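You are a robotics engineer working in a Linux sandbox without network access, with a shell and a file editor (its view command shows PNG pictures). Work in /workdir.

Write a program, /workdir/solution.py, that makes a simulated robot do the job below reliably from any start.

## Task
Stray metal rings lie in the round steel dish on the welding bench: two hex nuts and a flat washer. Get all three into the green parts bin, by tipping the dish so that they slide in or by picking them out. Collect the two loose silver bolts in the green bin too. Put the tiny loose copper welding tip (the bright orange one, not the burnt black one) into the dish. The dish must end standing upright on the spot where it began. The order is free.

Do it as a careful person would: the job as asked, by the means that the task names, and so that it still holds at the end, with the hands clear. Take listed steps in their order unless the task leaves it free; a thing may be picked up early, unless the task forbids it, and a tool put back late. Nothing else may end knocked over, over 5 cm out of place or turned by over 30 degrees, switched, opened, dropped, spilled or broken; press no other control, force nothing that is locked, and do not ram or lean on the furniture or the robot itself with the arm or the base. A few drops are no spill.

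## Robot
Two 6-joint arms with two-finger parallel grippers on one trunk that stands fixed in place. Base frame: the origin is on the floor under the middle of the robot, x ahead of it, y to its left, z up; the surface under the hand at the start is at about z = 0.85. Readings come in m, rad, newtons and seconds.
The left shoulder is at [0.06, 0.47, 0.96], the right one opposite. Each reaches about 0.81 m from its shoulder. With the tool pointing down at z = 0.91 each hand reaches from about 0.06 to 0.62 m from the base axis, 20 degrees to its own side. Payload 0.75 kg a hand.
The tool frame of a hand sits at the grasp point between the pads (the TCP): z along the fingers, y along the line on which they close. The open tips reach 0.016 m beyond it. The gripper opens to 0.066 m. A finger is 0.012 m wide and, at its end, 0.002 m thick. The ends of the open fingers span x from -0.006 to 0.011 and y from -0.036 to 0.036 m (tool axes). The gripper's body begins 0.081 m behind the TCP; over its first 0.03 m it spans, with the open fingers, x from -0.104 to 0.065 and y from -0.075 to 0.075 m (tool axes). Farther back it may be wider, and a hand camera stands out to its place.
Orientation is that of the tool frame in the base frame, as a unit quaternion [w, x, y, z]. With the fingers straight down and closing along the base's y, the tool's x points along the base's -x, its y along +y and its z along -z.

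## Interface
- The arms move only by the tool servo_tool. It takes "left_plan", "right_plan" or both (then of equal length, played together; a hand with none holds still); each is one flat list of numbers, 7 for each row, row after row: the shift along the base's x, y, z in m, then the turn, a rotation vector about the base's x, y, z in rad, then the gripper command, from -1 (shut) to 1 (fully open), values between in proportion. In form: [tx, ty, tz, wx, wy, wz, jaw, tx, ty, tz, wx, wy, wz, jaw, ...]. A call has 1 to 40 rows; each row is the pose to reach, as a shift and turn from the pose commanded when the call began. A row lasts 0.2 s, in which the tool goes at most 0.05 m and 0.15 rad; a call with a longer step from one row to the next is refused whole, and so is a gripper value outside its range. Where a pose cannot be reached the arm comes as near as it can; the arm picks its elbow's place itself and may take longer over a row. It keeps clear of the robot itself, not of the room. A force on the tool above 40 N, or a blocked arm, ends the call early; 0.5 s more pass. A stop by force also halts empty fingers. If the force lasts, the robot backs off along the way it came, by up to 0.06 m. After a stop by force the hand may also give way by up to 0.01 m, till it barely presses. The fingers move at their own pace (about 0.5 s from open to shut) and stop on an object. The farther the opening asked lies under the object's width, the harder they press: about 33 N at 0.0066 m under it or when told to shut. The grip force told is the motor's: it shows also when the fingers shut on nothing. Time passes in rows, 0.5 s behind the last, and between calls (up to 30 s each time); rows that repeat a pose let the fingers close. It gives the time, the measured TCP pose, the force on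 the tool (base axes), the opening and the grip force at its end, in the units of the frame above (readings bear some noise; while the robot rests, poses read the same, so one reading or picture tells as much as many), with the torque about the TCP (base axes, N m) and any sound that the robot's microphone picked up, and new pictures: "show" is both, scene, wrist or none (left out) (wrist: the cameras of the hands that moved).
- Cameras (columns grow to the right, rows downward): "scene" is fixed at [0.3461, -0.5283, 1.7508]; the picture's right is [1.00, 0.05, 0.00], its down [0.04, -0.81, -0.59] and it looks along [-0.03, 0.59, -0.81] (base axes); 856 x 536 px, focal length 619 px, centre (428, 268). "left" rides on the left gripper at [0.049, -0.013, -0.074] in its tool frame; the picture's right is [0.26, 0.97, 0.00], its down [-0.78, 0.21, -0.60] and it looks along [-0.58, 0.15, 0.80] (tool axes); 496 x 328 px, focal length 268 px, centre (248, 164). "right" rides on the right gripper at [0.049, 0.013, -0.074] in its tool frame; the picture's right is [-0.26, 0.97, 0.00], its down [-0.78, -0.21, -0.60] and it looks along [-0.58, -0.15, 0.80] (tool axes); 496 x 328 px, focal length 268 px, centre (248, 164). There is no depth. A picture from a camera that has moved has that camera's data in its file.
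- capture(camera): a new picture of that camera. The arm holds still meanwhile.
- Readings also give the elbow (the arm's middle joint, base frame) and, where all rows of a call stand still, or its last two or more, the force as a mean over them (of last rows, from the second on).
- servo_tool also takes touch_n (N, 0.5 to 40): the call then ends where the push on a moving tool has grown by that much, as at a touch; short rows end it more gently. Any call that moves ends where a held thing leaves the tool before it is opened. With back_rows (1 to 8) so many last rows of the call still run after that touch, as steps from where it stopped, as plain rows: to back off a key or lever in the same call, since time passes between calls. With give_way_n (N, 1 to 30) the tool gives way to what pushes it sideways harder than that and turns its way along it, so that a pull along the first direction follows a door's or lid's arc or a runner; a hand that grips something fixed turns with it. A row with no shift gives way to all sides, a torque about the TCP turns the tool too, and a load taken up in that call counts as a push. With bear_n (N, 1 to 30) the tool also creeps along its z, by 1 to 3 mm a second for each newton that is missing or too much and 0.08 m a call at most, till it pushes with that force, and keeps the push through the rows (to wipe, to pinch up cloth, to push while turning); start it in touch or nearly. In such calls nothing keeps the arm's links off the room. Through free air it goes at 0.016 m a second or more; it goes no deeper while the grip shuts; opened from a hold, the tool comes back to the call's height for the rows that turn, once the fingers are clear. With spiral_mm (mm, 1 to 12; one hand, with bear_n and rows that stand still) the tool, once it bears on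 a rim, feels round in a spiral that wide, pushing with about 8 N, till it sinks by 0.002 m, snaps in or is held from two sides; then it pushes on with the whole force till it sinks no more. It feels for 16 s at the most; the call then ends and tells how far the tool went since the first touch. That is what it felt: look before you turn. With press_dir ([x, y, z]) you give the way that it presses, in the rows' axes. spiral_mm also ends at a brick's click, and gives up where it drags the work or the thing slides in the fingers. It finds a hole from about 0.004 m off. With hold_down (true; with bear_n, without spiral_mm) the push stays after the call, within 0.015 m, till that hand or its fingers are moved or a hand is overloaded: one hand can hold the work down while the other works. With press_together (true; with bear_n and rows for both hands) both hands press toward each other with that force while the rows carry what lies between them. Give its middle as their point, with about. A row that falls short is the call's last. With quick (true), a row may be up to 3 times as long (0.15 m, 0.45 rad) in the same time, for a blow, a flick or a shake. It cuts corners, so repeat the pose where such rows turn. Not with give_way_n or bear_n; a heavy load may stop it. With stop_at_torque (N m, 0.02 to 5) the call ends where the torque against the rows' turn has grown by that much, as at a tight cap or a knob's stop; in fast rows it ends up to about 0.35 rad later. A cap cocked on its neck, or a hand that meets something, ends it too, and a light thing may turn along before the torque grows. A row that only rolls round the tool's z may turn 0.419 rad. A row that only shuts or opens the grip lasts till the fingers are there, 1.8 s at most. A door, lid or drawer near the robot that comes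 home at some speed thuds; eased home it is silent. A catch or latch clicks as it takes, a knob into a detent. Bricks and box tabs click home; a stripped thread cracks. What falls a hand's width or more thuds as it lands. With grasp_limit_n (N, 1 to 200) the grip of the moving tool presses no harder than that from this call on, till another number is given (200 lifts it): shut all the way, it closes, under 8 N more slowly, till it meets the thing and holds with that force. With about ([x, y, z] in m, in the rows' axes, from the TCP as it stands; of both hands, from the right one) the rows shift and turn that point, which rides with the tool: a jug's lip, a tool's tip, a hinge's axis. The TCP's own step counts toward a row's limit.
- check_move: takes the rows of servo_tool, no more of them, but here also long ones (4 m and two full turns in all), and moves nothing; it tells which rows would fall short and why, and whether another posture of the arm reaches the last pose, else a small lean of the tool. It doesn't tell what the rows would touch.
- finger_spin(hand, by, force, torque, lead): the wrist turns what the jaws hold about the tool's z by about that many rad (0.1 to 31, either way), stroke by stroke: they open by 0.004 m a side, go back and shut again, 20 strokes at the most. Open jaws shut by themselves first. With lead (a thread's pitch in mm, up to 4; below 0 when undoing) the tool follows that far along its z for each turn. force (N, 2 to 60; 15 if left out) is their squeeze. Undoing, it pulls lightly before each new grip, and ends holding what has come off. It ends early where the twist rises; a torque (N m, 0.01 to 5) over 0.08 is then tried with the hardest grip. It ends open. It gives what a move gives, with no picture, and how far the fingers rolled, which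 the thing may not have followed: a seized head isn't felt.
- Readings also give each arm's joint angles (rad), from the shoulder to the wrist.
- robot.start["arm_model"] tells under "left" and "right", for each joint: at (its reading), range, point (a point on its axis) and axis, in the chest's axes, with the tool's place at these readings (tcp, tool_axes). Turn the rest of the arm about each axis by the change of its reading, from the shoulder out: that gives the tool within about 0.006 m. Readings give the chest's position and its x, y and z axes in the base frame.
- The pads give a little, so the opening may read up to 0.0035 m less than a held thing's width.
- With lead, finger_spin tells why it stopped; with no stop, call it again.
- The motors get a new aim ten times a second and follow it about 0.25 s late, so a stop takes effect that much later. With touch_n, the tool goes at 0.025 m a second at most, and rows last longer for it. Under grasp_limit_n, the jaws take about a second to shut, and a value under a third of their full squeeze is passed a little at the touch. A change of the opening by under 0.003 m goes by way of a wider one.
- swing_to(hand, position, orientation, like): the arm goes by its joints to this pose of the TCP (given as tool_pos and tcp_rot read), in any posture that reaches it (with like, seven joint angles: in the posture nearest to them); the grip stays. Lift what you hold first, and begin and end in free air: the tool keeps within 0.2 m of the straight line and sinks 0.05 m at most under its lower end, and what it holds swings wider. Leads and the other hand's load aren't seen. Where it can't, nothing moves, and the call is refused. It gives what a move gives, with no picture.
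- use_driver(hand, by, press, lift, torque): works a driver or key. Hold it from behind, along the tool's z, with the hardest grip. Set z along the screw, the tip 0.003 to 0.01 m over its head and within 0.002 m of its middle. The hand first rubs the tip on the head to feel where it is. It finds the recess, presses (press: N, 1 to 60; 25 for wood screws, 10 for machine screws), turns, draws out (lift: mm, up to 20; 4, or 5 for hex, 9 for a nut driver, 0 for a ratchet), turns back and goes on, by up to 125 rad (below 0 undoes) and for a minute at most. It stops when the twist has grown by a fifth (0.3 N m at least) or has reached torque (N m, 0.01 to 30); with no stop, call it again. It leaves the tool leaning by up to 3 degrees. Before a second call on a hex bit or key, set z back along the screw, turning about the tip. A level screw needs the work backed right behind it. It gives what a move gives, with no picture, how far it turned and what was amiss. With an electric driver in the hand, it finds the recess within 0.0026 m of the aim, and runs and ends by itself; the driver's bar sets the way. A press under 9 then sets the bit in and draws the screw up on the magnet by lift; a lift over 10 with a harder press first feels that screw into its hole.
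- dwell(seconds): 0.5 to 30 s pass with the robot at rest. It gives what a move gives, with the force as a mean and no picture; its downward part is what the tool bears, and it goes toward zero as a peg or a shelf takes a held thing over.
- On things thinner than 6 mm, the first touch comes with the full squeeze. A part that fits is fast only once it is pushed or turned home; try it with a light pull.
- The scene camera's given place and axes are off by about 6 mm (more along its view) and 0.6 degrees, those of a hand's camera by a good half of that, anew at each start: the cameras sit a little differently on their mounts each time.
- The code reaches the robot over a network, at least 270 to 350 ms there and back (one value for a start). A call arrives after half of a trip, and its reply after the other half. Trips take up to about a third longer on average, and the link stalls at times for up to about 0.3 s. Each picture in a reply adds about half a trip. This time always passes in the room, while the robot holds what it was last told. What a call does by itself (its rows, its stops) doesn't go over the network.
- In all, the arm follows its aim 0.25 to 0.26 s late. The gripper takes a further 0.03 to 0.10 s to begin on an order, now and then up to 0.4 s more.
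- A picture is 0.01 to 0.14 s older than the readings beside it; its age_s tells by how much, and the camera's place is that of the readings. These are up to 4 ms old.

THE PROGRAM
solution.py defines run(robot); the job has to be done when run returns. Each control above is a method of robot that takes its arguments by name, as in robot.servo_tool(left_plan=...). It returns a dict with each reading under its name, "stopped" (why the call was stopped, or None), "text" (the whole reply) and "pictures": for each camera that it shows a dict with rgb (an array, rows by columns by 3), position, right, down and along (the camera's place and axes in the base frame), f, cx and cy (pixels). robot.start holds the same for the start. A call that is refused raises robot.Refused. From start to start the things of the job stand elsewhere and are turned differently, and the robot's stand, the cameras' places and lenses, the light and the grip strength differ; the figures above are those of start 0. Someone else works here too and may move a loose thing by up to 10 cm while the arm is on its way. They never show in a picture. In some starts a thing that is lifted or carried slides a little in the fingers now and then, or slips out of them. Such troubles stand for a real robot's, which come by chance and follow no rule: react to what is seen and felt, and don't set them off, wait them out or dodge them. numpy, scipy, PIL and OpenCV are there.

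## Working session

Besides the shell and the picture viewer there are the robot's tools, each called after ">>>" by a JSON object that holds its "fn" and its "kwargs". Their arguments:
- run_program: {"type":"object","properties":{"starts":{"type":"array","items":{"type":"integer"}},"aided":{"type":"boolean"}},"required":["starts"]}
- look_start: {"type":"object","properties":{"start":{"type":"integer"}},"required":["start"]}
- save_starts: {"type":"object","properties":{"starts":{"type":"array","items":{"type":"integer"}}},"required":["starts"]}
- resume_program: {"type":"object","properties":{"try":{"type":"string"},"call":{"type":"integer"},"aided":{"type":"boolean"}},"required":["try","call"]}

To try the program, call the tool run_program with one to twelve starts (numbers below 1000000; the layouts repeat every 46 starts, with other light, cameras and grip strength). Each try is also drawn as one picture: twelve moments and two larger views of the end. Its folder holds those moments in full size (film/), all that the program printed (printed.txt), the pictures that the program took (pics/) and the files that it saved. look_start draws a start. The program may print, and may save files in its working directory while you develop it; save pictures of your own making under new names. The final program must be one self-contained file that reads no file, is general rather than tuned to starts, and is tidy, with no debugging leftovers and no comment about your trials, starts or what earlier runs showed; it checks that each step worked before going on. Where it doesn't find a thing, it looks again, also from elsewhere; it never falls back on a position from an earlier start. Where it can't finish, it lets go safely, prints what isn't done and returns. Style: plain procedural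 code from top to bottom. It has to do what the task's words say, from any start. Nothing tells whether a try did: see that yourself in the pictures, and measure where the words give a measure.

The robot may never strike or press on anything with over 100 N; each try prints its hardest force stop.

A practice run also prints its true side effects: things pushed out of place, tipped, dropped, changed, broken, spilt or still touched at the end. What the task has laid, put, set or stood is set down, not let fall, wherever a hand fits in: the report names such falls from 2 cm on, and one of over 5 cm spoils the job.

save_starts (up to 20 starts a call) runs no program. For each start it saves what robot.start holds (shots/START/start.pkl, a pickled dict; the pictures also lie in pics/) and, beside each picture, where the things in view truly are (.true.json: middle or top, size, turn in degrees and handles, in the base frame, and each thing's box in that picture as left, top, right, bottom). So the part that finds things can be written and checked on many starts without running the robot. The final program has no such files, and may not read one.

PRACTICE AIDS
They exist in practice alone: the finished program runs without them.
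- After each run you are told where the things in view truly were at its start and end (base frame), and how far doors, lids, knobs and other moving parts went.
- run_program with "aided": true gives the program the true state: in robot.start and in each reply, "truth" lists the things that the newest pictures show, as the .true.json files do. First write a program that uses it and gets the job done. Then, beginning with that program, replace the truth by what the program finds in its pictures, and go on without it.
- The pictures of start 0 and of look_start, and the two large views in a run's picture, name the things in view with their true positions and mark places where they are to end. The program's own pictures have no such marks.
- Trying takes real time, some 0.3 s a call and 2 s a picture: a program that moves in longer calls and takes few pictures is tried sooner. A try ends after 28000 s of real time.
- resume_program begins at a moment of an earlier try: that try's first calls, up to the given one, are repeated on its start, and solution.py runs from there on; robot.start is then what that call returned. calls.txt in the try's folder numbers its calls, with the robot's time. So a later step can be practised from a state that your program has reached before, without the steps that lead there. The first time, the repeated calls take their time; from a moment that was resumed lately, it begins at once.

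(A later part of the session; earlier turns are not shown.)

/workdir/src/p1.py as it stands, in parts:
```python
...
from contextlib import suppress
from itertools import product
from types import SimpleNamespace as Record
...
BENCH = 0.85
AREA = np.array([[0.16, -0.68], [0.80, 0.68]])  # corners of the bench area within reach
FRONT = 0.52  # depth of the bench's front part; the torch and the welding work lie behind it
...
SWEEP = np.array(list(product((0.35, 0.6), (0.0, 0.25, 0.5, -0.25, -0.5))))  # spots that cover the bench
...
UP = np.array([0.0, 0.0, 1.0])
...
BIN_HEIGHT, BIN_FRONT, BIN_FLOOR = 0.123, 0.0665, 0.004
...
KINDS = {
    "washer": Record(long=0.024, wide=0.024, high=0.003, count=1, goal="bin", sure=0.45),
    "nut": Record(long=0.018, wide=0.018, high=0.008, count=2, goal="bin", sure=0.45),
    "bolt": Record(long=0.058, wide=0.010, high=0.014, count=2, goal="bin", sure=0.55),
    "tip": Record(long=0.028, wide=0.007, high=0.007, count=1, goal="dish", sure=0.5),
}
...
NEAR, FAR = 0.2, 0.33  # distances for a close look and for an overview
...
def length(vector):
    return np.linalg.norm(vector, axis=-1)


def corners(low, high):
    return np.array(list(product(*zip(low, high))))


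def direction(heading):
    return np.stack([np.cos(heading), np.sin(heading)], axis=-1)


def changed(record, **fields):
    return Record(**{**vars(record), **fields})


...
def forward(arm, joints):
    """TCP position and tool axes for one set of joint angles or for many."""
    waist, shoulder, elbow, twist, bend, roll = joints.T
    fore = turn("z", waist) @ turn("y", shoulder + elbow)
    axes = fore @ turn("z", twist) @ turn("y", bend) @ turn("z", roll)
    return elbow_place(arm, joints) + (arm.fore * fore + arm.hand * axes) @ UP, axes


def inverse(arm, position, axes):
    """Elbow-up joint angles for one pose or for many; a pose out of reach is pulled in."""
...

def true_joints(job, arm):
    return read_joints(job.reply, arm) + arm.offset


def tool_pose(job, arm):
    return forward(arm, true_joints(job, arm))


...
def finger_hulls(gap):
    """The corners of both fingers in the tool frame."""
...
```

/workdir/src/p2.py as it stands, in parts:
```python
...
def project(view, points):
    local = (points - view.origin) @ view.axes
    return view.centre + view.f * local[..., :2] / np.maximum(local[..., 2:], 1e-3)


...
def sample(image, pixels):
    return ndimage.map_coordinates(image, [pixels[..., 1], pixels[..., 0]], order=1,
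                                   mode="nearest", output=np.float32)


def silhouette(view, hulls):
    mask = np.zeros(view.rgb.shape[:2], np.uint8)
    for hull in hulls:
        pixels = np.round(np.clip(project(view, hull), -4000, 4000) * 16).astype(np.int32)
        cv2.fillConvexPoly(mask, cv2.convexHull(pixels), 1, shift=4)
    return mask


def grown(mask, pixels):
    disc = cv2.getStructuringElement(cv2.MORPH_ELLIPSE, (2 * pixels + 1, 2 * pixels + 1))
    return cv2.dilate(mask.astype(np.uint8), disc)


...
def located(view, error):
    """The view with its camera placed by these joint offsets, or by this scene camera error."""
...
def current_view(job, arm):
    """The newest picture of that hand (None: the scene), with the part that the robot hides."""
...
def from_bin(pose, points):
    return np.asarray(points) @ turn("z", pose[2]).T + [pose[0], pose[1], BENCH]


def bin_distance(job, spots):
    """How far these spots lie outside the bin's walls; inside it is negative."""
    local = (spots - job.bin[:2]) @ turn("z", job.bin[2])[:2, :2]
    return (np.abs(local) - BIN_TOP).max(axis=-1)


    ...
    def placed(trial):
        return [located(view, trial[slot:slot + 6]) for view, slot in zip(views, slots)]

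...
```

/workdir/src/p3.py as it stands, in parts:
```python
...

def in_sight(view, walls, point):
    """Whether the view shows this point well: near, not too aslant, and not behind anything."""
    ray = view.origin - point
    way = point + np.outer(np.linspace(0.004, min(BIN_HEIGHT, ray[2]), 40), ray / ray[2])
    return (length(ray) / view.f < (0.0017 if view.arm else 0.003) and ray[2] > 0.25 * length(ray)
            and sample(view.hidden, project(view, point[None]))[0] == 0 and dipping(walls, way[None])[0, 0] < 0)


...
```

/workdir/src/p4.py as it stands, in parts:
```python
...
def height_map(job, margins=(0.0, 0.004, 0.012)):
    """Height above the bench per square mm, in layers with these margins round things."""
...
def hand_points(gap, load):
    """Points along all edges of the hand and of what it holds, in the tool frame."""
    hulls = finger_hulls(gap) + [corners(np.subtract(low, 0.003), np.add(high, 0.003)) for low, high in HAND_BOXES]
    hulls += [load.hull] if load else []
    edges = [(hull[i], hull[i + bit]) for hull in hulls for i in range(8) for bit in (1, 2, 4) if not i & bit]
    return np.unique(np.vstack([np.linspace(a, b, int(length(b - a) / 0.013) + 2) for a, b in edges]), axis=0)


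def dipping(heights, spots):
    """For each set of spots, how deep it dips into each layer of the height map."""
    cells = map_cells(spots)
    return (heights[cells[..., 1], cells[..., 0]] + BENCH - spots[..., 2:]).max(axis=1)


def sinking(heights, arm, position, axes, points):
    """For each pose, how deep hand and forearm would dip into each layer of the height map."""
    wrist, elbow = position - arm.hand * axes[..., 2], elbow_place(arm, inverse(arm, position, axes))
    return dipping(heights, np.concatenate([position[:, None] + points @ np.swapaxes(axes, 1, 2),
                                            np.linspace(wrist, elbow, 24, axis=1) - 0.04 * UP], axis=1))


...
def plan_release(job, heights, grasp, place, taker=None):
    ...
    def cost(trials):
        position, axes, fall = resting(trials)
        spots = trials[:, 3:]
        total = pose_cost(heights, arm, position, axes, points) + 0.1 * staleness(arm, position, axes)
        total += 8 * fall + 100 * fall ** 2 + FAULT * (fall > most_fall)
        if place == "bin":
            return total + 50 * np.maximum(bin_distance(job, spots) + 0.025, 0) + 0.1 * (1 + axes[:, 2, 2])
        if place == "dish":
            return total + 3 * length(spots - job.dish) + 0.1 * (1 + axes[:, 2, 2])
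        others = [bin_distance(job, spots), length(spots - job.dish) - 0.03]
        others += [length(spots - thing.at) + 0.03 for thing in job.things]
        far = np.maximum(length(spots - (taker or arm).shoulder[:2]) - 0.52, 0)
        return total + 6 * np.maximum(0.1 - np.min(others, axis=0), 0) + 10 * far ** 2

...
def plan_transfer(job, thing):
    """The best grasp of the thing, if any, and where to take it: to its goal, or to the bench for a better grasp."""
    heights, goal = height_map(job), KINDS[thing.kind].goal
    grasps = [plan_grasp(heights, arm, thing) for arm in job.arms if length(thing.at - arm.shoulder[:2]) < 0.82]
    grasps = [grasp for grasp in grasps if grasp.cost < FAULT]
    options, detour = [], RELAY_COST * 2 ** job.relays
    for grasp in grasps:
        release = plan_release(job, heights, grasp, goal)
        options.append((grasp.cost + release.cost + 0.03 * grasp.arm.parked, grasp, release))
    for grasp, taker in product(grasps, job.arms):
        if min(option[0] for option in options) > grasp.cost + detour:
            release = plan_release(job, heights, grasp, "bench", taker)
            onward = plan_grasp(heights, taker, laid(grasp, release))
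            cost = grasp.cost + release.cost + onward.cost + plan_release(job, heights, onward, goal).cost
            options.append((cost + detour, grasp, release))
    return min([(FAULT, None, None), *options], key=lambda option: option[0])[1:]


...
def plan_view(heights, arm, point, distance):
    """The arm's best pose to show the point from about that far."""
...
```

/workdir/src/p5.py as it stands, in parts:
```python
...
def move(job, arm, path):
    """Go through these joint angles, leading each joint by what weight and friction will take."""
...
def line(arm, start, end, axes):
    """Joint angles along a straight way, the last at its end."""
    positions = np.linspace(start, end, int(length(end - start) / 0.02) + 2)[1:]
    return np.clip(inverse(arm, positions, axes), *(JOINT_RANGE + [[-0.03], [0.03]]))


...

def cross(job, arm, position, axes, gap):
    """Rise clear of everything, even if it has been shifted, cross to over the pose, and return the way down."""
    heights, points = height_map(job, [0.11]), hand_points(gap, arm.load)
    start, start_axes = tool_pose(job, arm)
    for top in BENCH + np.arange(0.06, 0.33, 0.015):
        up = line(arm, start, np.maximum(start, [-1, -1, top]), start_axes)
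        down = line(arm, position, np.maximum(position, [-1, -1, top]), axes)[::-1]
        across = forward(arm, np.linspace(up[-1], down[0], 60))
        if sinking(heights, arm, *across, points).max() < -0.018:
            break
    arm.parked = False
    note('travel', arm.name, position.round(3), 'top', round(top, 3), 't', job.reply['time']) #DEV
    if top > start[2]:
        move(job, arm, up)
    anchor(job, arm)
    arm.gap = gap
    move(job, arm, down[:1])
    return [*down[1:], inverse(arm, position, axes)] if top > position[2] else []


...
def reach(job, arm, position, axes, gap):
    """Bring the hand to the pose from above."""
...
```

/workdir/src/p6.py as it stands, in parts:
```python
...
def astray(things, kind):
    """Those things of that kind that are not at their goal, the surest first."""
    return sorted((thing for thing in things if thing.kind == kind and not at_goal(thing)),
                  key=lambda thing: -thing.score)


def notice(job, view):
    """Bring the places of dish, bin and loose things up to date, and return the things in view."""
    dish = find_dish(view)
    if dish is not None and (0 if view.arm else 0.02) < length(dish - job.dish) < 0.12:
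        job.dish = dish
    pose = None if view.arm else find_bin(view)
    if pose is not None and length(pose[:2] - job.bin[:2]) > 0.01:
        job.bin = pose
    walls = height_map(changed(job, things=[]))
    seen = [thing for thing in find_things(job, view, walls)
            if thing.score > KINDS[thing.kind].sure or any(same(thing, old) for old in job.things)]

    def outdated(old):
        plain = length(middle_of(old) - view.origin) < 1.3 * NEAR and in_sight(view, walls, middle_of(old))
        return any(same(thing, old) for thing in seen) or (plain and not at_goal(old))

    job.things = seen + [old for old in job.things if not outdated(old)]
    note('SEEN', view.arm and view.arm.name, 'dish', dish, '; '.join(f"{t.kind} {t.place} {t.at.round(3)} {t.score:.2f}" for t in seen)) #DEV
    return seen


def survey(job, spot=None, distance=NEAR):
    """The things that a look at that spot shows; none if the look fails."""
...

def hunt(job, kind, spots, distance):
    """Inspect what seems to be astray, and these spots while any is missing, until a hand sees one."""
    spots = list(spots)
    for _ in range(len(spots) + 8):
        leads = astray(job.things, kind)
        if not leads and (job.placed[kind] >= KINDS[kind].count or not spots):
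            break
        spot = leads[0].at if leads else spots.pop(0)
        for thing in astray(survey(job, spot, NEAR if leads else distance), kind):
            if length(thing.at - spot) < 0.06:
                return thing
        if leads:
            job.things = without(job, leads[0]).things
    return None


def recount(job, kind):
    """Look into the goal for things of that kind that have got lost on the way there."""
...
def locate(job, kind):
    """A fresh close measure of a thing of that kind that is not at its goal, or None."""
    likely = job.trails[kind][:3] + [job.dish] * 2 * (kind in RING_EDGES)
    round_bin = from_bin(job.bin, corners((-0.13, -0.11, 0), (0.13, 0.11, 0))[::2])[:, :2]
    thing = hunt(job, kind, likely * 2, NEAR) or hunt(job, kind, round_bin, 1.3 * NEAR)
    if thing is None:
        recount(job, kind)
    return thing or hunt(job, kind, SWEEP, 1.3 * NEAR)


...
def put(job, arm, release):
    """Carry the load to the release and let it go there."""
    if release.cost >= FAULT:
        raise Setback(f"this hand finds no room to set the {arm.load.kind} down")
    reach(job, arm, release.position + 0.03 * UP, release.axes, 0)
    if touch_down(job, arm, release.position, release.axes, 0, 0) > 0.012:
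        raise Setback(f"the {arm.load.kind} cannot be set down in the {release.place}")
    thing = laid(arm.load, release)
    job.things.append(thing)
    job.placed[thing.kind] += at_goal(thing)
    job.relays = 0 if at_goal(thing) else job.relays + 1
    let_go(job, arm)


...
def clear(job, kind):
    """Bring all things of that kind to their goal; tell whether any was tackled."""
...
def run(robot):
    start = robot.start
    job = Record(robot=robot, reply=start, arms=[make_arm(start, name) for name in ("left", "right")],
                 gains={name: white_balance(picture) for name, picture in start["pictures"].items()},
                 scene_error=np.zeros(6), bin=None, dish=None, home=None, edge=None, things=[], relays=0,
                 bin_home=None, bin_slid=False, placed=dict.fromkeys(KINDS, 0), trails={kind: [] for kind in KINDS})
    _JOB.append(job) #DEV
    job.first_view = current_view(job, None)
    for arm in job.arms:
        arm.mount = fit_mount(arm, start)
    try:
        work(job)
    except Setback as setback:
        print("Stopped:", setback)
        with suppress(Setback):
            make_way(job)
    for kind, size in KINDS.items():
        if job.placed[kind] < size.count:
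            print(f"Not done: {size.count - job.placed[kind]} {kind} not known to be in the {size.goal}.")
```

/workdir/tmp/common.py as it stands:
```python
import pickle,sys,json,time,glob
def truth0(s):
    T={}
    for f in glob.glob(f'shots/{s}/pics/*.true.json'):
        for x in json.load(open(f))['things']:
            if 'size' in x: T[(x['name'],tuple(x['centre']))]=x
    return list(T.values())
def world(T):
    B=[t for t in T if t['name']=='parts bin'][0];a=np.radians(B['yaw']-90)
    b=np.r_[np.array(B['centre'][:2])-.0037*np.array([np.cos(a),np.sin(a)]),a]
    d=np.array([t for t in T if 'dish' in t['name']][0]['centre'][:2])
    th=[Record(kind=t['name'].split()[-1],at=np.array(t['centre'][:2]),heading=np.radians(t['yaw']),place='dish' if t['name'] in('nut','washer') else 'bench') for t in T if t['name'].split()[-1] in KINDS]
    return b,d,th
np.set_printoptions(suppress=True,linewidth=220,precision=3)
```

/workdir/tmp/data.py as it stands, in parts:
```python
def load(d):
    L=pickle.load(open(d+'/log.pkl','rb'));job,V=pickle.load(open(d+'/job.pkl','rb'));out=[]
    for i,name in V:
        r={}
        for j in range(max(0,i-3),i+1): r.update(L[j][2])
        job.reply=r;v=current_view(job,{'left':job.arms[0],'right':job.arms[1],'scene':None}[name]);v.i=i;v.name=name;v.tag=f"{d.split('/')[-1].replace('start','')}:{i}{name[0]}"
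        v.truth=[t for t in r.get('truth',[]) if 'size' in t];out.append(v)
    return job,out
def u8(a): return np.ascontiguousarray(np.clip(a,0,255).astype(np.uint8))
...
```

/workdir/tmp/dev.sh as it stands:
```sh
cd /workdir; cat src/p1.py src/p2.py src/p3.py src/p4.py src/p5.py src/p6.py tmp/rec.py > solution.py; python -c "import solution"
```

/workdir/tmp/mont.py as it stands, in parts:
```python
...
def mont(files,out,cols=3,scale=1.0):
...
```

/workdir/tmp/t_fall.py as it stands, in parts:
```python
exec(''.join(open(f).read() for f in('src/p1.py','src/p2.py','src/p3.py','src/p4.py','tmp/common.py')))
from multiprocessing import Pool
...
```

```bash
cd /workdir && cat tmp/track.py; python - <<'E'
import pickle
L=pickle.load(open('runs/020_start52/log.pkl','rb'))
for i,(n,k,o) in enumerate(L):
    w=[t for t in o.get('truth',[]) if t['name']=='washer']
    if i>72 and w: print(i,n,w[0]['centre'],w[0].get('tilt'))
L=pickle.load(open('runs/020_start48/log.pkl','rb'))
for i in range(334,339):
    n,k,o=L[i];print(i,n,o['time'],o['left_tool_pos'],[t['centre'] for t in o.get('truth',[]) if t['name']=='bolt'])
E
cat runs/020_start52/printed.txt; for r in runs/01[0-9]* runs/020*; do grep -H "left the tool\|slipped out" $r/notes.txt | grep SETBACK | cut -c1-100; done
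```

```text
import pickle,numpy as np,sys
L=pickle.load(open(sys.argv[1]+'/log.pkl','rb'));seen=set()
for i,(n,k,r) in enumerate(L):
    for t in r.get('truth',[]):
        if sys.argv[2] in t['name'] and 'size' in t:
            v=str((t['centre'],t['yaw'],t['tilt']))
            if v not in seen: print(i,r.get('time'),v,r.get('left_tool_pos'),r.get('right_tool_pos'));seen.add(v)
73 servo_tool [0.423, -0.2, 1.033] 0
74 swing_to [0.423, -0.2, 1.034] 0
75 servo_tool [0.421, -0.093, 0.865] 112
76 servo_tool [0.421, -0.093, 0.865] 112
77 swing_to [0.421, -0.093, 0.865] 112
78 servo_tool [0.421, -0.093, 0.865] 112
79 capture [0.421, -0.093, 0.865] 112
80 swing_to [0.421, -0.093, 0.865] 112
81 servo_tool [0.421, -0.093, 0.865] 112
82 capture [0.421, -0.093, 0.865] 112
83 swing_to [0.421, -0.093, 0.865] 112
84 servo_tool [0.421, -0.093, 0.865] 112
85 servo_tool [0.421, -0.093, 0.865] 112
86 servo_tool [0.421, -0.093, 0.865] 112
87 swing_to [0.421, -0.093, 0.865] 112
88 servo_tool [0.421, -0.093, 0.865] 112
89 swing_to [0.421, -0.093, 0.865] 112
90 servo_tool [0.421, -0.093, 0.865] 112
91 servo_tool [0.421, -0.093, 0.865] 112
92 capture [0.421, -0.093, 0.865] 112
93 swing_to [0.421, -0.093, 0.865] 112
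94 servo_tool [0.421, -0.093, 0.865] 112
95 servo_tool [0.421, -0.093, 0.865] 112
96 servo_tool [0.421, -0.093, 0.865] 112
97 swing_to [0.421, -0.093, 0.865] 112
98 servo_tool [0.421, -0.093, 0.865] 112
99 servo_tool [0.421, -0.093, 0.865] 112
100 servo_tool [0.421, -0.093, 0.865] 112
101 capture [0.421, -0.093, 0.865] 112
102 swing_to [0.421, -0.093, 0.865] 112
103 servo_tool [0.421, -0.093, 0.865] 112
104 servo_tool [0.421, -0.093, 0.865] 112
105 swing_to [0.421, -0.093, 0.865] 112
106 servo_tool [0.421, -0.093, 0.865] 112
107 swing_to [0.421, -0.093, 0.865] 112
108 servo_tool [0.421, -0.093, 0.865] 112
109 servo_tool [0.421, -0.093, 0.865] 112
110 capture [0.421, -0.093, 0.865] 112
111 swing_to [0.421, -0.093, 0.865] 112
112 servo_tool [0.421, -0.093, 0.865] 112
113 servo_tool [0.421, -0.093, 0.865] 112
114 servo_tool [0.421, -0.093, 0.865] 112
115 swing_to [0.421, -0.093, 0.865] 112
116 servo_tool [0.421, -0.093, 0.865] 112
117 servo_tool [0.421, -0.093, 0.865] 112
118 swing_to [0.421, -0.093, 0.865] 112
119 servo_tool [0.421, -0.093, 0.865] 112
120 capture [0.421, -0.093, 0.865] 112
121 swing_to [0.421, -0.093, 0.865] 112
122 servo_tool [0.421, -0.093, 0.865] 112
123 servo_tool [0.421, -0.093, 0.865] 112
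124 servo_tool [0.421, -0.093, 0.865] 112
125 swing_to [0.421, -0.093, 0.865] 112
126 servo_tool [0.421, -0.093, 0.865] 112
127 capture [0.421, -0.093, 0.865] 112
128 swing_to [0.421, -0.093, 0.865] 112
129 servo_tool [0.421, -0.093, 0.865] 112
130 servo_tool [0.421, -0.093, 0.865] 112
131 servo_tool [0.421, -0.093, 0.865] 112
132 swing_to [0.421, -0.093, 0.865] 112
133 servo_tool [0.421, -0.093, 0.865] 112
134 servo_tool [0.421, -0.093, 0.865] 112
135 swing_to [0.421, -0.093, 0.865] 112
136 servo_tool [0.421, -0.093, 0.865] 112
137 servo_tool [0.421, -0.093, 0.865] 112
138 servo_tool [0.421, -0.093, 0.865] 112
139 swing_to [0.421, -0.093, 0.865] 112
140 servo_tool [0.421, -0.093, 0.865] 112
141 servo_tool [0.421, -0.093, 0.865] 112
142 servo_tool [0.421, -0.093, 0.865] 112
143 capture [0.421, -0.093, 0.865] 112
144 swing_to [0.421, -0.093, 0.865] 112
145 servo_tool [0.421, -0.093, 0.865] 112
169 servo_tool [0.421, -0.093, 0.865] 112
170 servo_tool [0.421, -0.093, 0.865] 112
171 swing_to [0.421, -0.093, 0.865] 112
172 servo_tool [0.421, -0.093, 0.865] 112
173 capture [0.421, -0.093, 0.865] 112
174 swing_to [0.421, -0.093, 0.865] 112
175 servo_tool [0.421, -0.093, 0.865] 112
176 servo_tool [0.421, -0.093, 0.865] 112
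177 servo_tool [0.421, -0.093, 0.865] 112
178 swing_to [0.421, -0.093, 0.865] 112
179 servo_tool [0.421, -0.093, 0.865] 112
180 servo_tool [0.421, -0.093, 0.865] 112
181 swing_to [0.421, -0.093, 0.865] 112
182 servo_tool [0.421, -0.093, 0.865] 112
183 capture [0.421, -0.093, 0.865] 112
184 swing_to [0.421, -0.093, 0.865] 112
185 servo_tool [0.421, -0.093, 0.865] 112
186 servo_tool [0.421, -0.093, 0.865] 112
187 servo_tool [0.421, -0.093, 0.865] 112
188 swing_to [0.421, -0.093, 0.865] 112
189 servo_tool [0.421, -0.093, 0.865] 112
190 capture [0.421, -0.093, 0.865] 112
191 swing_to [0.421, -0.093, 0.865] 112
192 servo_tool [0.421, -0.093, 0.865] 112
193 servo_tool [0.421, -0.093, 0.865] 112
194 swing_to [0.421, -0.093, 0.865] 112
195 servo_tool [0.421, -0.093, 0.865] 112
196 swing_to [0.421, -0.093, 0.865] 112
197 servo_tool [0.421, -0.093, 0.865] 112
198 servo_tool [0.421, -0.093, 0.865] 112
199 servo_tool [0.421, -0.093, 0.865] 112
200 swing_to [0.421, -0.093, 0.865] 112
201 servo_tool [0.421, -0.093, 0.865] 112
202 servo_tool [0.421, -0.093, 0.865] 112
203 swing_to [0.421, -0.093, 0.865] 112
204 servo_tool [0.421, -0.093, 0.865] 112
205 swing_to [0.421, -0.093, 0.865] 112
206 servo_tool [0.421, -0.093, 0.865] 112
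207 servo_tool [0.421, -0.093, 0.865] 112
504 servo_tool [0.421, -0.093, 0.865] 112
505 servo_tool [0.421, -0.093, 0.865] 112
506 swing_to [0.421, -0.093, 0.865] 112
507 servo_tool [0.421, -0.093, 0.865] 112
508 swing_to [0.421, -0.093, 0.865] 112
509 servo_tool [0.421, -0.093, 0.865] 112
510 capture [0.421, -0.093, 0.865] 112
511 swing_to [0.421, -0.093, 0.865] 112
512 servo_tool [0.421, -0.093, 0.865] 112
513 servo_tool [0.421, -0.093, 0.865] 112
514 servo_tool [0.421, -0.093, 0.865] 112
515 swing_to [0.421, -0.093, 0.865] 112
516 servo_tool [0.421, -0.093, 0.865] 112
517 capture [0.421, -0.093, 0.865] 112
518 swing_to [0.421, -0.093, 0.865] 112
519 servo_tool [0.421, -0.093, 0.865] 112
520 servo_tool [0.421, -0.093, 0.865] 112
521 servo_tool [0.421, -0.093, 0.865] 112
522 swing_to [0.421, -0.093, 0.865] 112
523 servo_tool [0.421, -0.093, 0.865] 112
524 swing_to [0.421, -0.093, 0.865] 112
525 servo_tool [0.421, -0.093, 0.865] 112
526 servo_tool [0.421, -0.093, 0.865] 112
527 capture [0.421, -0.093, 0.865] 112
528 swing_to [0.421, -0.093, 0.865] 112
529 servo_tool [0.421, -0.093, 0.865] 112
530 servo_tool [0.421, -0.093, 0.865] 112
531 servo_tool [0.421, -0.093, 0.865] 112
532 swing_to [0.421, -0.093, 0.865] 112
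533 servo_tool [0.421, -0.093, 0.865] 112
534 servo_tool [0.421, -0.093, 0.865] 112
535 swing_to [0.421, -0.093, 0.865] 112
536 servo_tool [0.421, -0.093, 0.865] 112
537 capture [0.421, -0.093, 0.865] 112
538 swing_to [0.421, -0.093, 0.865] 112
539 servo_tool [0.421, -0.093, 0.865] 112
540 servo_tool [0.421, -0.093, 0.865] 112
541 servo_tool [0.421, -0.093, 0.865] 112
542 swing_to [0.421, -0.093, 0.865] 112
543 servo_tool [0.421, -0.093, 0.865] 112
544 servo_tool [0.421, -0.093, 0.865] 112
545 capture [0.421, -0.093, 0.865] 112
546 swing_to [0.421, -0.093, 0.865] 112
547 servo_tool [0.421, -0.093, 0.865] 112
548 servo_tool [0.421, -0.093, 0.865] 112
549 servo_tool [0.421, -0.093, 0.865] 112
550 swing_to [0.421, -0.093, 0.865] 112
551 servo_tool [0.421, -0.093, 0.865] 112
552 capture [0.421, -0.093, 0.865] 112
553 swing_to [0.421, -0.093, 0.865] 112
554 servo_tool [0.421, -0.093, 0.865] 112
555 servo_tool [0.421, -0.093, 0.865] 112
556 swing_to [0.421, -0.093, 0.865] 112
557 servo_tool [0.421, -0.093, 0.865] 112
558 servo_tool [0.421, -0.093, 0.865] 112
559 swing_to [0.421, -0.093, 0.865] 112
560 servo_tool [0.421, -0.093, 0.865] 112
561 capture [0.421, -0.093, 0.865] 112
562 swing_to [0.421, -0.093, 0.865] 112
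563 servo_tool [0.421, -0.093, 0.865] 112
586 servo_tool [0.421, -0.093, 0.865] 112
587 servo_tool [0.421, -0.093, 0.865] 112
588 swing_to [0.421, -0.093, 0.865] 112
589 servo_tool [0.421, -0.093, 0.865] 112
590 servo_tool [0.421, -0.093, 0.865] 112
591 swing_to [0.421, -0.093, 0.865] 112
592 servo_tool [0.421, -0.093, 0.865] 112
593 capture [0.421, -0.093, 0.865] 112
594 swing_to [0.421, -0.093, 0.865] 112
595 servo_tool [0.421, -0.093, 0.865] 112
596 servo_tool [0.421, -0.093, 0.865] 112
597 servo_tool [0.421, -0.093, 0.865] 112
598 swing_to [0.421, -0.093, 0.865] 112
599 servo_tool [0.421, -0.093, 0.865] 112
600 servo_tool [0.421, -0.093, 0.865] 112
601 capture [0.421, -0.093, 0.865] 112
602 swing_to [0.421, -0.093, 0.865] 112
603 servo_tool [0.421, -0.093, 0.865] 112
604 servo_tool [0.421, -0.093, 0.865] 112
605 servo_tool [0.421, -0.093, 0.865] 112
606 swing_to [0.421, -0.093, 0.865] 112
607 servo_tool [0.421, -0.093, 0.865] 112
608 servo_tool [0.421, -0.093, 0.865] 112
609 swing_to [0.421, -0.093, 0.865] 112
610 servo_tool [0.421, -0.093, 0.865] 112
611 capture [0.421, -0.093, 0.865] 112
612 swing_to [0.421, -0.093, 0.865] 112
613 servo_tool [0.421, -0.093, 0.865] 112
614 servo_tool [0.421, -0.093, 0.865] 112
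615 servo_tool [0.421, -0.093, 0.865] 112
616 swing_to [0.421, -0.093, 0.865] 112
617 servo_tool [0.421, -0.093, 0.865] 112
618 capture [0.421, -0.093, 0.865] 112
619 swing_to [0.421, -0.093, 0.865] 112
620 servo_tool [0.421, -0.093, 0.865] 112
621 servo_tool [0.421, -0.093, 0.865] 112
622 servo_tool [0.421, -0.093, 0.865] 112
623 swing_to [0.421, -0.093, 0.865] 112
624 servo_tool [0.421, -0.093, 0.865] 112
625 servo_tool [0.421, -0.093, 0.865] 112
626 swing_to [0.421, -0.093, 0.865] 112
627 servo_tool [0.421, -0.093, 0.865] 112
628 swing_to [0.421, -0.093, 0.865] 112
629 servo_tool [0.421, -0.093, 0.865] 112
334 servo_tool 777.7 [0.2371, 0.2174, 0.8666] [[0.244, 0.219, 0.859]]
335 servo_tool 778.8 [0.237, 0.2174, 0.8666] [[0.244, 0.219, 0.859]]
336 servo_tool 782.0 [0.2369, 0.2176, 0.8667] [[0.244, 0.219, 0.859]]
337 servo_tool 784.9 [0.2354, 0.2178, 1.0233] [[0.143, -0.104, 0.051]]
338 servo_tool 786.5 [0.2355, 0.2186, 1.0219] [[0.143, -0.104, 0.052]]
Carrying was broken off: stopped in row 15 (right hand): the held thing left the tool; the commanded pose is now the measured one
Not done: 1 washer not known to be in the bin.
runs/010_start0/notes.txt:[240] SETBACK the bolt slipped out
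runs/010_start0/notes.txt:[261] SETBACK the bolt slipped out
runs/010_start7/notes.txt:[64] SETBACK stopped in row 6 (left hand): the held thing left the tool; t
runs/011_start1/notes.txt:[103] SETBACK stopped in row 15 (left hand): the held thing left the tool;
runs/011_start1/notes.txt:[315] SETBACK stopped in row 10 (left hand): the held thing left the tool;
runs/012_start9/notes.txt:[205] SETBACK stopped in row 9 (left hand): the held thing left the tool; 
runs/013_start17/notes.txt:[211] SETBACK stopped in row 9 (left hand): the held thing left the tool;
runs/013_start19/notes.txt:[754] SETBACK stopped in row 3 (right hand): the held thing left the tool
runs/013_start22/notes.txt:[291] SETBACK stopped in row 10 (left hand): the held thing left the tool
runs/013_start22/notes.txt:[366] SETBACK stopped in row 10 (right hand): the held thing left the too
runs/013_start25/notes.txt:[289] SETBACK stopped in row 8 (left hand): the held thing left the tool;
runs/014_start15/notes.txt:[138] SETBACK stopped in row 4 (right hand): the held thing left the tool
runs/014_start29/notes.txt:[119] SETBACK stopped in row 6 (left hand): the held thing left the tool;
runs/014_start29/notes.txt:[375] SETBACK stopped in row 9 (left hand): the held thing left the tool;
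runs/016_start75/notes.txt:[331] SETBACK stopped in row 8 (left hand): the held thing left the tool;
runs/017_start55/notes.txt:[242] SETBACK stopped in row 9 (left hand): the held thing left the tool;
runs/017_start60/notes.txt:[80] SETBACK stopped in row 13 (left hand): the held thing left the tool;
runs/017_start60/notes.txt:[371] SETBACK stopped in row 10 (right hand): the held thing left the too
runs/017_start81/notes.txt:[211] SETBACK the bolt slipped out
runs/020_start48/notes.txt:[337] SETBACK stopped in row 11 (left hand): the held thing left the tool
runs/020_start52/notes.txt:[75] SETBACK stopped in row 15 (right hand): the held thing left the tool
```

View /workdir/runs/020_start52/film.png

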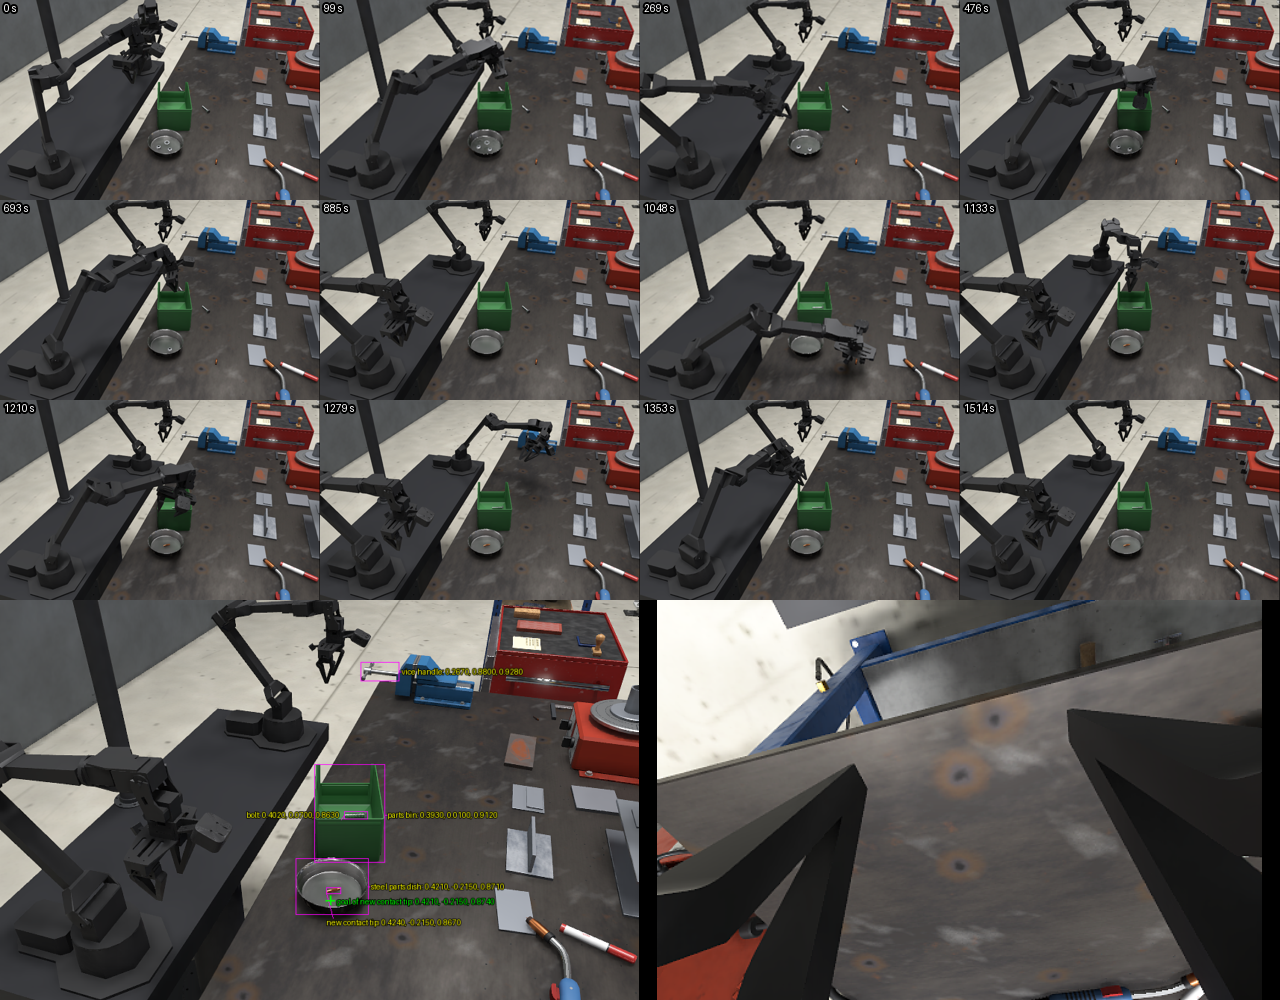

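```bash
cd /workdir && python - <<'E'
import pickle,glob,re,numpy as np
for r in sorted(glob.glob('runs/01[0-7]*')+glob.glob('runs/020*')):
    N=open(r+'/notes.txt').read().split('\n');L=None;kind=None
    for l in N:
        if ' PLAN ' in l: kind=l.split()[2]
        if 'SETBACK' in l and ('left the tool' in l or 'slipped out' in l):
            i=int(l[1:l.index(']')]);L=L or pickle.load(open(r+'/log.pkl','rb'));n,k,o=L[i]
            h='left' if 'left_plan' in k else 'right';p=np.array(o[h+'_tool_pos'])
            T=[np.array(t['centre']) for t in L[min(i+1,len(L)-1)][2].get('truth',[]) if t['name'].endswith(kind) and 'size' in t]
            T0=[np.array(t['centre']) for t in L[i-1][2].get('truth',[]) if t['name'].endswith(kind) and 'size' in t]
            T=[t for t in T if all(np.linalg.norm(t-u)>.003 for u in T0)] or T
            if T:
                t=min(T,key=lambda t:np.linalg.norm(t[:2]-p[:2]));print(r[5:],kind,p.round(2),'->',t,round(np.linalg.norm(t[:2]-p[:2]),3))
E
```

```text
010_start0 bolt [0.45 0.33 0.96] -> [0.469 0.31  0.859] 0.023
010_start0 bolt [0.47 0.31 1.05] -> [0.432 0.401 0.856] 0.101
010_start7 washer [ 0.36 -0.06  0.94] -> [ 0.356 -0.074  0.865] 0.015
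011_start1 washer [0.52 0.11 1.03] -> [0.514 0.092 0.855] 0.018
011_start1 bolt [0.47 0.33 1.  ] -> [0.491 0.33  0.856] 0.026
012_start9 bolt [0.38 0.34 0.99] -> [0.395 0.336 0.855] 0.012
013_start17 bolt [0.33 0.24 1.  ] -> [0.312 0.21  0.858] 0.035
013_start19 bolt [ 0.31 -0.02  0.89] -> [ 0.303 -0.038  0.859] 0.021
013_start22 bolt [0.55 0.1  1.  ] -> [0.573 0.108 0.857] 0.026
013_start22 bolt [ 0.32 -0.02  1.01] -> [ 0.301 -0.039  0.856] 0.022
013_start25 bolt [0.35 0.24 0.98] -> [0.345 0.259 0.856] 0.018
014_start15 washer [ 0.46 -0.09  0.91] -> [ 0.465 -0.092  0.865] 0.006
014_start29 washer [ 0.28 -0.06  0.92] -> [ 0.281 -0.071  0.851] 0.007
014_start29 bolt [0.4  0.18 0.99] -> [0.403 0.154 0.859] 0.024
016_start75 bolt [0.3  0.18 0.97] -> [0.296 0.169 0.857] 0.011
017_start55 bolt [0.42 0.42 0.99] -> [0.399 0.447 0.856] 0.032
017_start60 washer [0.36 0.13 1.04] -> [0.366 0.119 0.855] 0.007
017_start60 tip [ 0.51 -0.    1.01] -> [0.541 0.033 0.853] 0.047
017_start81 bolt [0.31 0.44 1.02] -> [0.285 0.466 0.855] 0.039
020_start48 bolt [0.24 0.22 1.02] -> [ 0.143 -0.104  0.052] 0.335
020_start52 washer [ 0.42 -0.07  1.03] -> [ 0.421 -0.093  0.865] 0.027
```

```bash
cd /workdir && cp -r src bak/src_020 && python - <<'E'
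def sub(f,a,b):
    s=open(f).read(); assert s.count(a)==1,(f,a,s.count(a)); open(f,'w').write(s.replace(a,b))
sub('src/p3.py','''def in_sight(view, walls, point):
    """Whether the view shows this point well: near, not too aslant, and not behind anything."""
    ray = view.origin - point
    way = point + np.outer(np.linspace(0.004, min(BIN_HEIGHT, ray[2]), 40), ray / ray[2])
    return (length(ray) / view.f < (0.0017 if view.arm else 0.003) and ray[2] > 0.25 * length(ray)
            and sample(view.hidden, project(view, point[None]))[0] == 0 and dipping(walls, way[None])[0, 0] < 0)
''','''def in_sight(view, walls, point):
    """Whether the view shows this point well: near, not too aslant, and not behind anything."""
    ray = view.origin - point
    way = point + np.outer(np.linspace(0.004, min(BIN_HEIGHT, ray[2]), 40), ray / ray[2])
    return (length(ray) / view.f < (0.0017 if view.arm else 0.003) and ray[2] > 0.25 * length(ray)
            and sample(view.hidden, project(view, point[None]))[0] == 0 and dipping(walls, way[None])[0, 0] < 0)
''')
sub('src/p6.py','''    job.things = seen + [old for old in job.things if not outdated(old)]
''','''    job.view, job.things = view, seen + [old for old in job.things if not outdated(old)]
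''')
sub('src/p6.py','''    spots = list(spots)
    for _ in range(len(spots) + 8):
        leads = astray(job.things, kind)
        if not leads and (job.placed[kind] >= KINDS[kind].count or not spots):
            break
        spot = leads[0].at if leads else spots.pop(0)
''','''    for _ in range(40):
        leads, missing = astray(job.things, kind), job.placed[kind] < KINDS[kind].count
        spot = leads[0].at if leads else next(spots, None) if missing else None
        if spot is None:
            break
''')
sub('src/p6.py','''def hunt(job, kind, spots, distance):
''','''def gaps(job, focus):
    """Spot after spot on the bench, each where a thing lost near the focus may best have escaped the views so far."""
    survey(job)
    cells = np.array([cell for cell in product(job.edge + np.arange(0.02, FRONT, 0.025), np.arange(*AREA[:, 1], 0.025))
                      if bin_distance(job, cell) > 0.01 and arms_near(job, cell)])
    doubt, close = np.exp(-length(cells - focus) / 0.25), length(cells[:, None] - cells) < 0.06
    while True:
        view, walls = changed(job.view, hidden=grown(job.view.hidden, 20)), height_map(changed(job, things=[]))
        doubt[[in_sight(view, walls, np.r_[cell, BENCH + 0.005]) for cell in cells]] *= 0.25
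        best = (doubt * (close @ doubt)).argmax()
        doubt[close[best]] *= 0.5
        yield cells[best]


def hunt(job, kind, spots, distance):
''')
sub('src/p6.py','''    round_bin = from_bin(job.bin, corners((-0.13, -0.11, 0), (0.13, 0.11, 0))[::2])[:, :2]
    thing = hunt(job, kind, likely * 2, NEAR) or hunt(job, kind, round_bin, 1.3 * NEAR)
    if thing is None:
        recount(job, kind)
    return thing or hunt(job, kind, SWEEP, 1.3 * NEAR)
''','''    unseen = gaps(job, likely[0] if likely else job.bin[:2])
    thing = hunt(job, kind, iter(likely * 2), NEAR) or hunt(job, kind, islice(unseen, 5), 1.2 * NEAR)
    if thing is None:
        recount(job, kind)
    return thing or hunt(job, kind, islice(unseen, 25), 1.2 * NEAR)
''')
sub('src/p1.py','from itertools import product','from itertools import islice, product')
sub('src/p4.py','''for arm in job.arms if length(thing.at - arm.shoulder[:2]) < 0.82]''','''for arm in arms_near(job, thing.at)]''')
sub('src/p1.py','''def true_joints(job, arm):''','''def arms_near(job, spot):
    return [arm for arm in job.arms if length(spot - arm.shoulder[:2]) < 0.82]


def true_joints(job, arm):''')
sub('src/p4.py','''others = [bin_distance(job, spots), length(spots - job.dish) - 0.03]''','''others = [bin_distance(job, spots), length(spots - job.dish) - 0.03, 0.08 + (spots[:, 0] - job.edge) / 6]''')
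sub('src/p5.py','''def cross(job, arm, position, axes, gap):''','''def bring_inward(job, arm):
    """Where there is room, carry the load in from the bench's edge, low over the bench, before it is raised."""
    (start, axes), heights, points = tool_pose(job, arm), height_map(job, [0.02]), hand_points(0.03, arm.load)
    lifted = start + 0.045 * UP
    for x in np.arange(job.edge + 0.13, start[0] + 0.02, -0.02):
        way = line(arm, lifted, np.r_[x, lifted[1:]], axes)
        if sinking(heights, arm, *forward(arm, way), points).max() < -0.01:
            move(job, arm, [*line(arm, start, lifted, axes), *way])
            break


def cross(job, arm, position, axes, gap):''')
sub('src/p6.py','''    reach(job, arm, release.position + 0.03 * UP, release.axes, 0)
''','''    bring_inward(job, arm)
    reach(job, arm, release.position + 0.03 * UP, release.axes, 0)
''')
sub('src/p6.py','job.first_view = current_view(job, None)','job.view = job.first_view = current_view(job, None)')
E
python tmp/final.py; sh tmp/dev.sh; cat tmp/data.py
```

```text
1362 lines
def load(d):
    L=pickle.load(open(d+'/log.pkl','rb'));job,V=pickle.load(open(d+'/job.pkl','rb'));out=[]
    for i,name in V:
        r={}
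        for j in range(max(0,i-3),i+1): r.update(L[j][2])
        job.reply=r;v=current_view(job,{'left':job.arms[0],'right':job.arms[1],'scene':None}[name]);v.i=i;v.name=name;v.tag=f"{d.split('/')[-1].replace('start','')}:{i}{name[0]}"
        v.truth=[t for t in r.get('truth',[]) if 'size' in t];out.append(v)
    return job,out
def u8(a): return np.ascontiguousarray(np.clip(a,0,255).astype(np.uint8))
def label(im,s):
    im=u8(im);im=im if im.ndim==3 else np.dstack([im]*3).copy();cv2.putText(im,s,(1,10),0,.38,(255,255,0),1);return im
def crop(v,c,z,half=.03,res=.0005):
    g=np.mgrid[-half:half-1e-9:res,-half:half-1e-9:res];P=np.dstack([c[0]+g[1],c[1]+g[0],np.full(g[0].shape,z)])
    return cv2.remap(v.rgb,project(v,P).astype(np.float32),None,cv2.INTER_CUBIC)
```

```bash
cd /workdir && sed -i 's/np.arange(job.edge + 0.13, start/np.arange(job.edge + 0.11, start/' src/p5.py && sh tmp/dev.sh && cat > tmp/t_gap.py <<'E'
exec(''.join(open(f).read() for f in('src/p1.py','src/p2.py','src/p3.py','src/p4.py','src/p5.py','src/p6.py','tmp/common.py','tmp/data.py')))
def note(*a): pass
from multiprocessing import Pool
def one(d):
    global survey
    job,V=load(d);job.things=[]
    for a in job.arms:a.tried.clear()
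    sc=[v for v in V if not v.arm and 38<v.i<50][0];hand={v.name:v for v in V[:20] if v.arm}
    def survey(job): job.view=sc
    G=gaps(job,job.bin[:2]);W=height_map(job)
    C=np.array([c for c in product(np.arange(.25,.68,.02),np.arange(-.6,.6,.02)) if bin_distance(job,np.array(c))>.015 and min(length(c-a.shoulder[:2]) for a in job.arms)<.74])
    def vis(v): return np.array([in_sight(v,W,np.r_[c,.855]) and sample(v.hidden,project(v,np.c_[c+.03*direction(np.arange(8)*np.pi/4),np.full(8,.855)])).max()==0 for c in C])
    S=vis(sc);n=np.zeros(len(C));out=[];t=0
    for i in range(30):
        t0=time.process_time();s=next(G);t+=time.process_time()-t0
        p=min((plan_view(W,a,np.r_[s,.86],.24) for a in job.arms),key=lambda e:e.cost)
        if p.cost<5:
            q=inverse(p.arm,*p.pose);p.arm.tried.append(q);job.view=located(changed(hand[p.arm.name],joints=q),np.zeros(6));n+=vis(job.view)
        out.append(f'{i}:{s.round(2)} {(n[~S]>0).mean():.2f} {(n>0).mean():.2f} {(n>1).mean():.2f}')
    print(d,S.mean(),t/30,*out,sep=' | ')
with Pool(2) as p:p.map(one,['runs/020_start50','runs/020_start58'])
E
export OMP_NUM_THREADS=1 OPENBLAS_NUM_THREADS=1; time python tmp/t_gap.py
```

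```text
runs/020_start50 | 0.5079764903442485 | 0.062371028266666545 | 0:[0.35 0.3 ] 0.03 0.04 0.00 | 1:[ 0.38 -0.  ] 0.04 0.10 0.00 | 2:[0.45 0.35] 0.10 0.17 0.02 | 3:[ 0.43 -0.05] 0.10 0.18 0.03 | 4:[0.33 0.05] 0.11 0.19 0.03 | 5:[0.3  0.15] 0.13 0.21 0.05 | 6:[ 0.63 -0.1 ] 0.21 0.27 0.05 | 7:[ 0.35 -0.08] 0.21 0.28 0.06 | 8:[ 0.5  -0.23] 0.26 0.35 0.09 | 9:[ 0.7  -0.03] 0.26 0.36 0.13 | 10:[0.4  0.02] 0.26 0.36 0.14 | 11:[0.45 0.62] 0.28 0.38 0.14 | 12:[0.33 0.62] 0.28 0.40 0.16 | 13:[0.58 0.62] 0.28 0.42 0.16 | 14:[ 0.7  -0.15] 0.35 0.46 0.19 | 15:[ 0.43 -0.05] 0.35 0.48 0.22 | 16:[ 0.45 -0.33] 0.46 0.53 0.23 | 17:[0.6  0.25] 0.46 0.55 0.23 | 18:[0.68 0.62] 0.46 0.59 0.25 | 19:[0.35 0.25] 0.46 0.59 0.25 | 20:[ 0.35 -0.08] 0.46 0.60 0.26 | 21:[0.25 0.62] 0.47 0.61 0.28 | 22:[0.4  0.67] 0.47 0.61 0.29 | 23:[ 0.55 -0.38] 0.51 0.63 0.35 | 24:[0.53 0.67] 0.51 0.63 0.35 | 25:[ 0.68 -0.35] 0.55 0.65 0.36 | 26:[ 0.3  -0.43] 0.62 0.69 0.37 | 27:[0.53 0.3 ] 0.62 0.70 0.38 | 28:[ 0.38 -0.  ] 0.62 0.71 0.39 | 29:[0.68 0.32] 0.62 0.71 0.40
runs/020_start58 | 0.6853556485355649 | 0.06301867923333293 | 0:[0.27 0.12] 0.02 0.03 0.00 | 1:[ 0.42 -0.  ] 0.03 0.06 0.00 | 2:[0.64 0.15] 0.12 0.10 0.00 | 3:[ 0.37 -0.18] 0.13 0.14 0.00 | 4:[0.27 0.05] 0.16 0.15 0.00 | 5:[0.39 0.17] 0.17 0.17 0.02 | 6:[ 0.67 -0.03] 0.20 0.21 0.05 | 7:[0.59 0.3 ] 0.24 0.26 0.06 | 8:[ 0.34 -0.  ] 0.25 0.27 0.07 | 9:[ 0.32 -0.23] 0.26 0.30 0.10 | 10:[ 0.44 -0.18] 0.27 0.39 0.11 | 11:[0.59 0.4 ] 0.32 0.44 0.17 | 12:[ 0.67 -0.13] 0.34 0.46 0.23 | 13:[ 0.37 -0.13] 0.34 0.49 0.25 | 14:[ 0.39 -0.25] 0.34 0.50 0.26 | 15:[0.64 0.5 ] 0.44 0.55 0.27 | 16:[0.47 0.57] 0.48 0.61 0.29 | 17:[ 0.69 -0.23] 0.48 0.62 0.32 | 18:[0.57 0.6 ] 0.54 0.64 0.33 | 19:[0.34 0.62] 0.54 0.66 0.34 | 20:[0.24 0.17] 0.54 0.68 0.35 | 21:[0.59 0.1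 ] 0.55 0.70 0.36 | 22:[0.67 0.57] 0.56 0.70 0.37 | 23:[0.42 0.62] 0.56 0.70 0.41 | 24:[ 0.67 -0.45] 0.59 0.73 0.44 | 25:[ 0.32 -0.23] 0.60 0.74 0.45 | 26:[ 0.44 -0.18] 0.60 0.74 0.48 | 27:[0.27 0.62] 0.60 0.75 0.48 | 28:[0.52 0.65] 0.60 0.75 0.48 | 29:[ 0.57 -0.53] 0.66 0.80 0.51
real	0m38.187s
user	1m11.405s
sys	0m2.534s
```

```bash
cd /workdir && cat > tmp/t_gap2.py <<'E'
exec(''.join(open(f).read() for f in('src/p1.py','src/p2.py','src/p3.py','src/p4.py','tmp/common.py','tmp/data.py')))
sys.path.insert(0,'tmp');from mont import mont
job,V=load('runs/020_start50');sc=[v for v in V if not v.arm and 38<v.i<50][0]
im=u8(sc.rgb);im[sc.hidden>0,0]=200
ims=[cv2.resize(im,(744,466))]
a=job.arms[0];v=[v for v in V if v.arm is a][0]
for g in(.066,0):
    h=grown(silhouette(a.mount,finger_hulls(g)),2);h[:3]=h[-3:]=h[:,:3]=h[:,-3:]=1;im=u8(v.rgb);im[grown(h,20)>0,2]=200;im[h>0,0]=200;ims.append(cv2.resize(im,(744,466)));print(g,1-h.mean(),1-grown(h,20).mean(),1-grown(h,35).mean())
job,V=load('runs/020_start58');sc=[v for v in V if not v.arm and 38<v.i<50][0]
im=u8(sc.rgb);im[sc.hidden>0,0]=200;ims.append(cv2.resize(im,(744,466)))
mont(ims,'tmp/v.png',2)
E
python tmp/t_gap2.py
```

```text
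0.066 0.6242931254917388 0.4117882081038552 0.2696879917387883
0 0.5399107494099135 0.3129732985837923 0.19512195121951215
```

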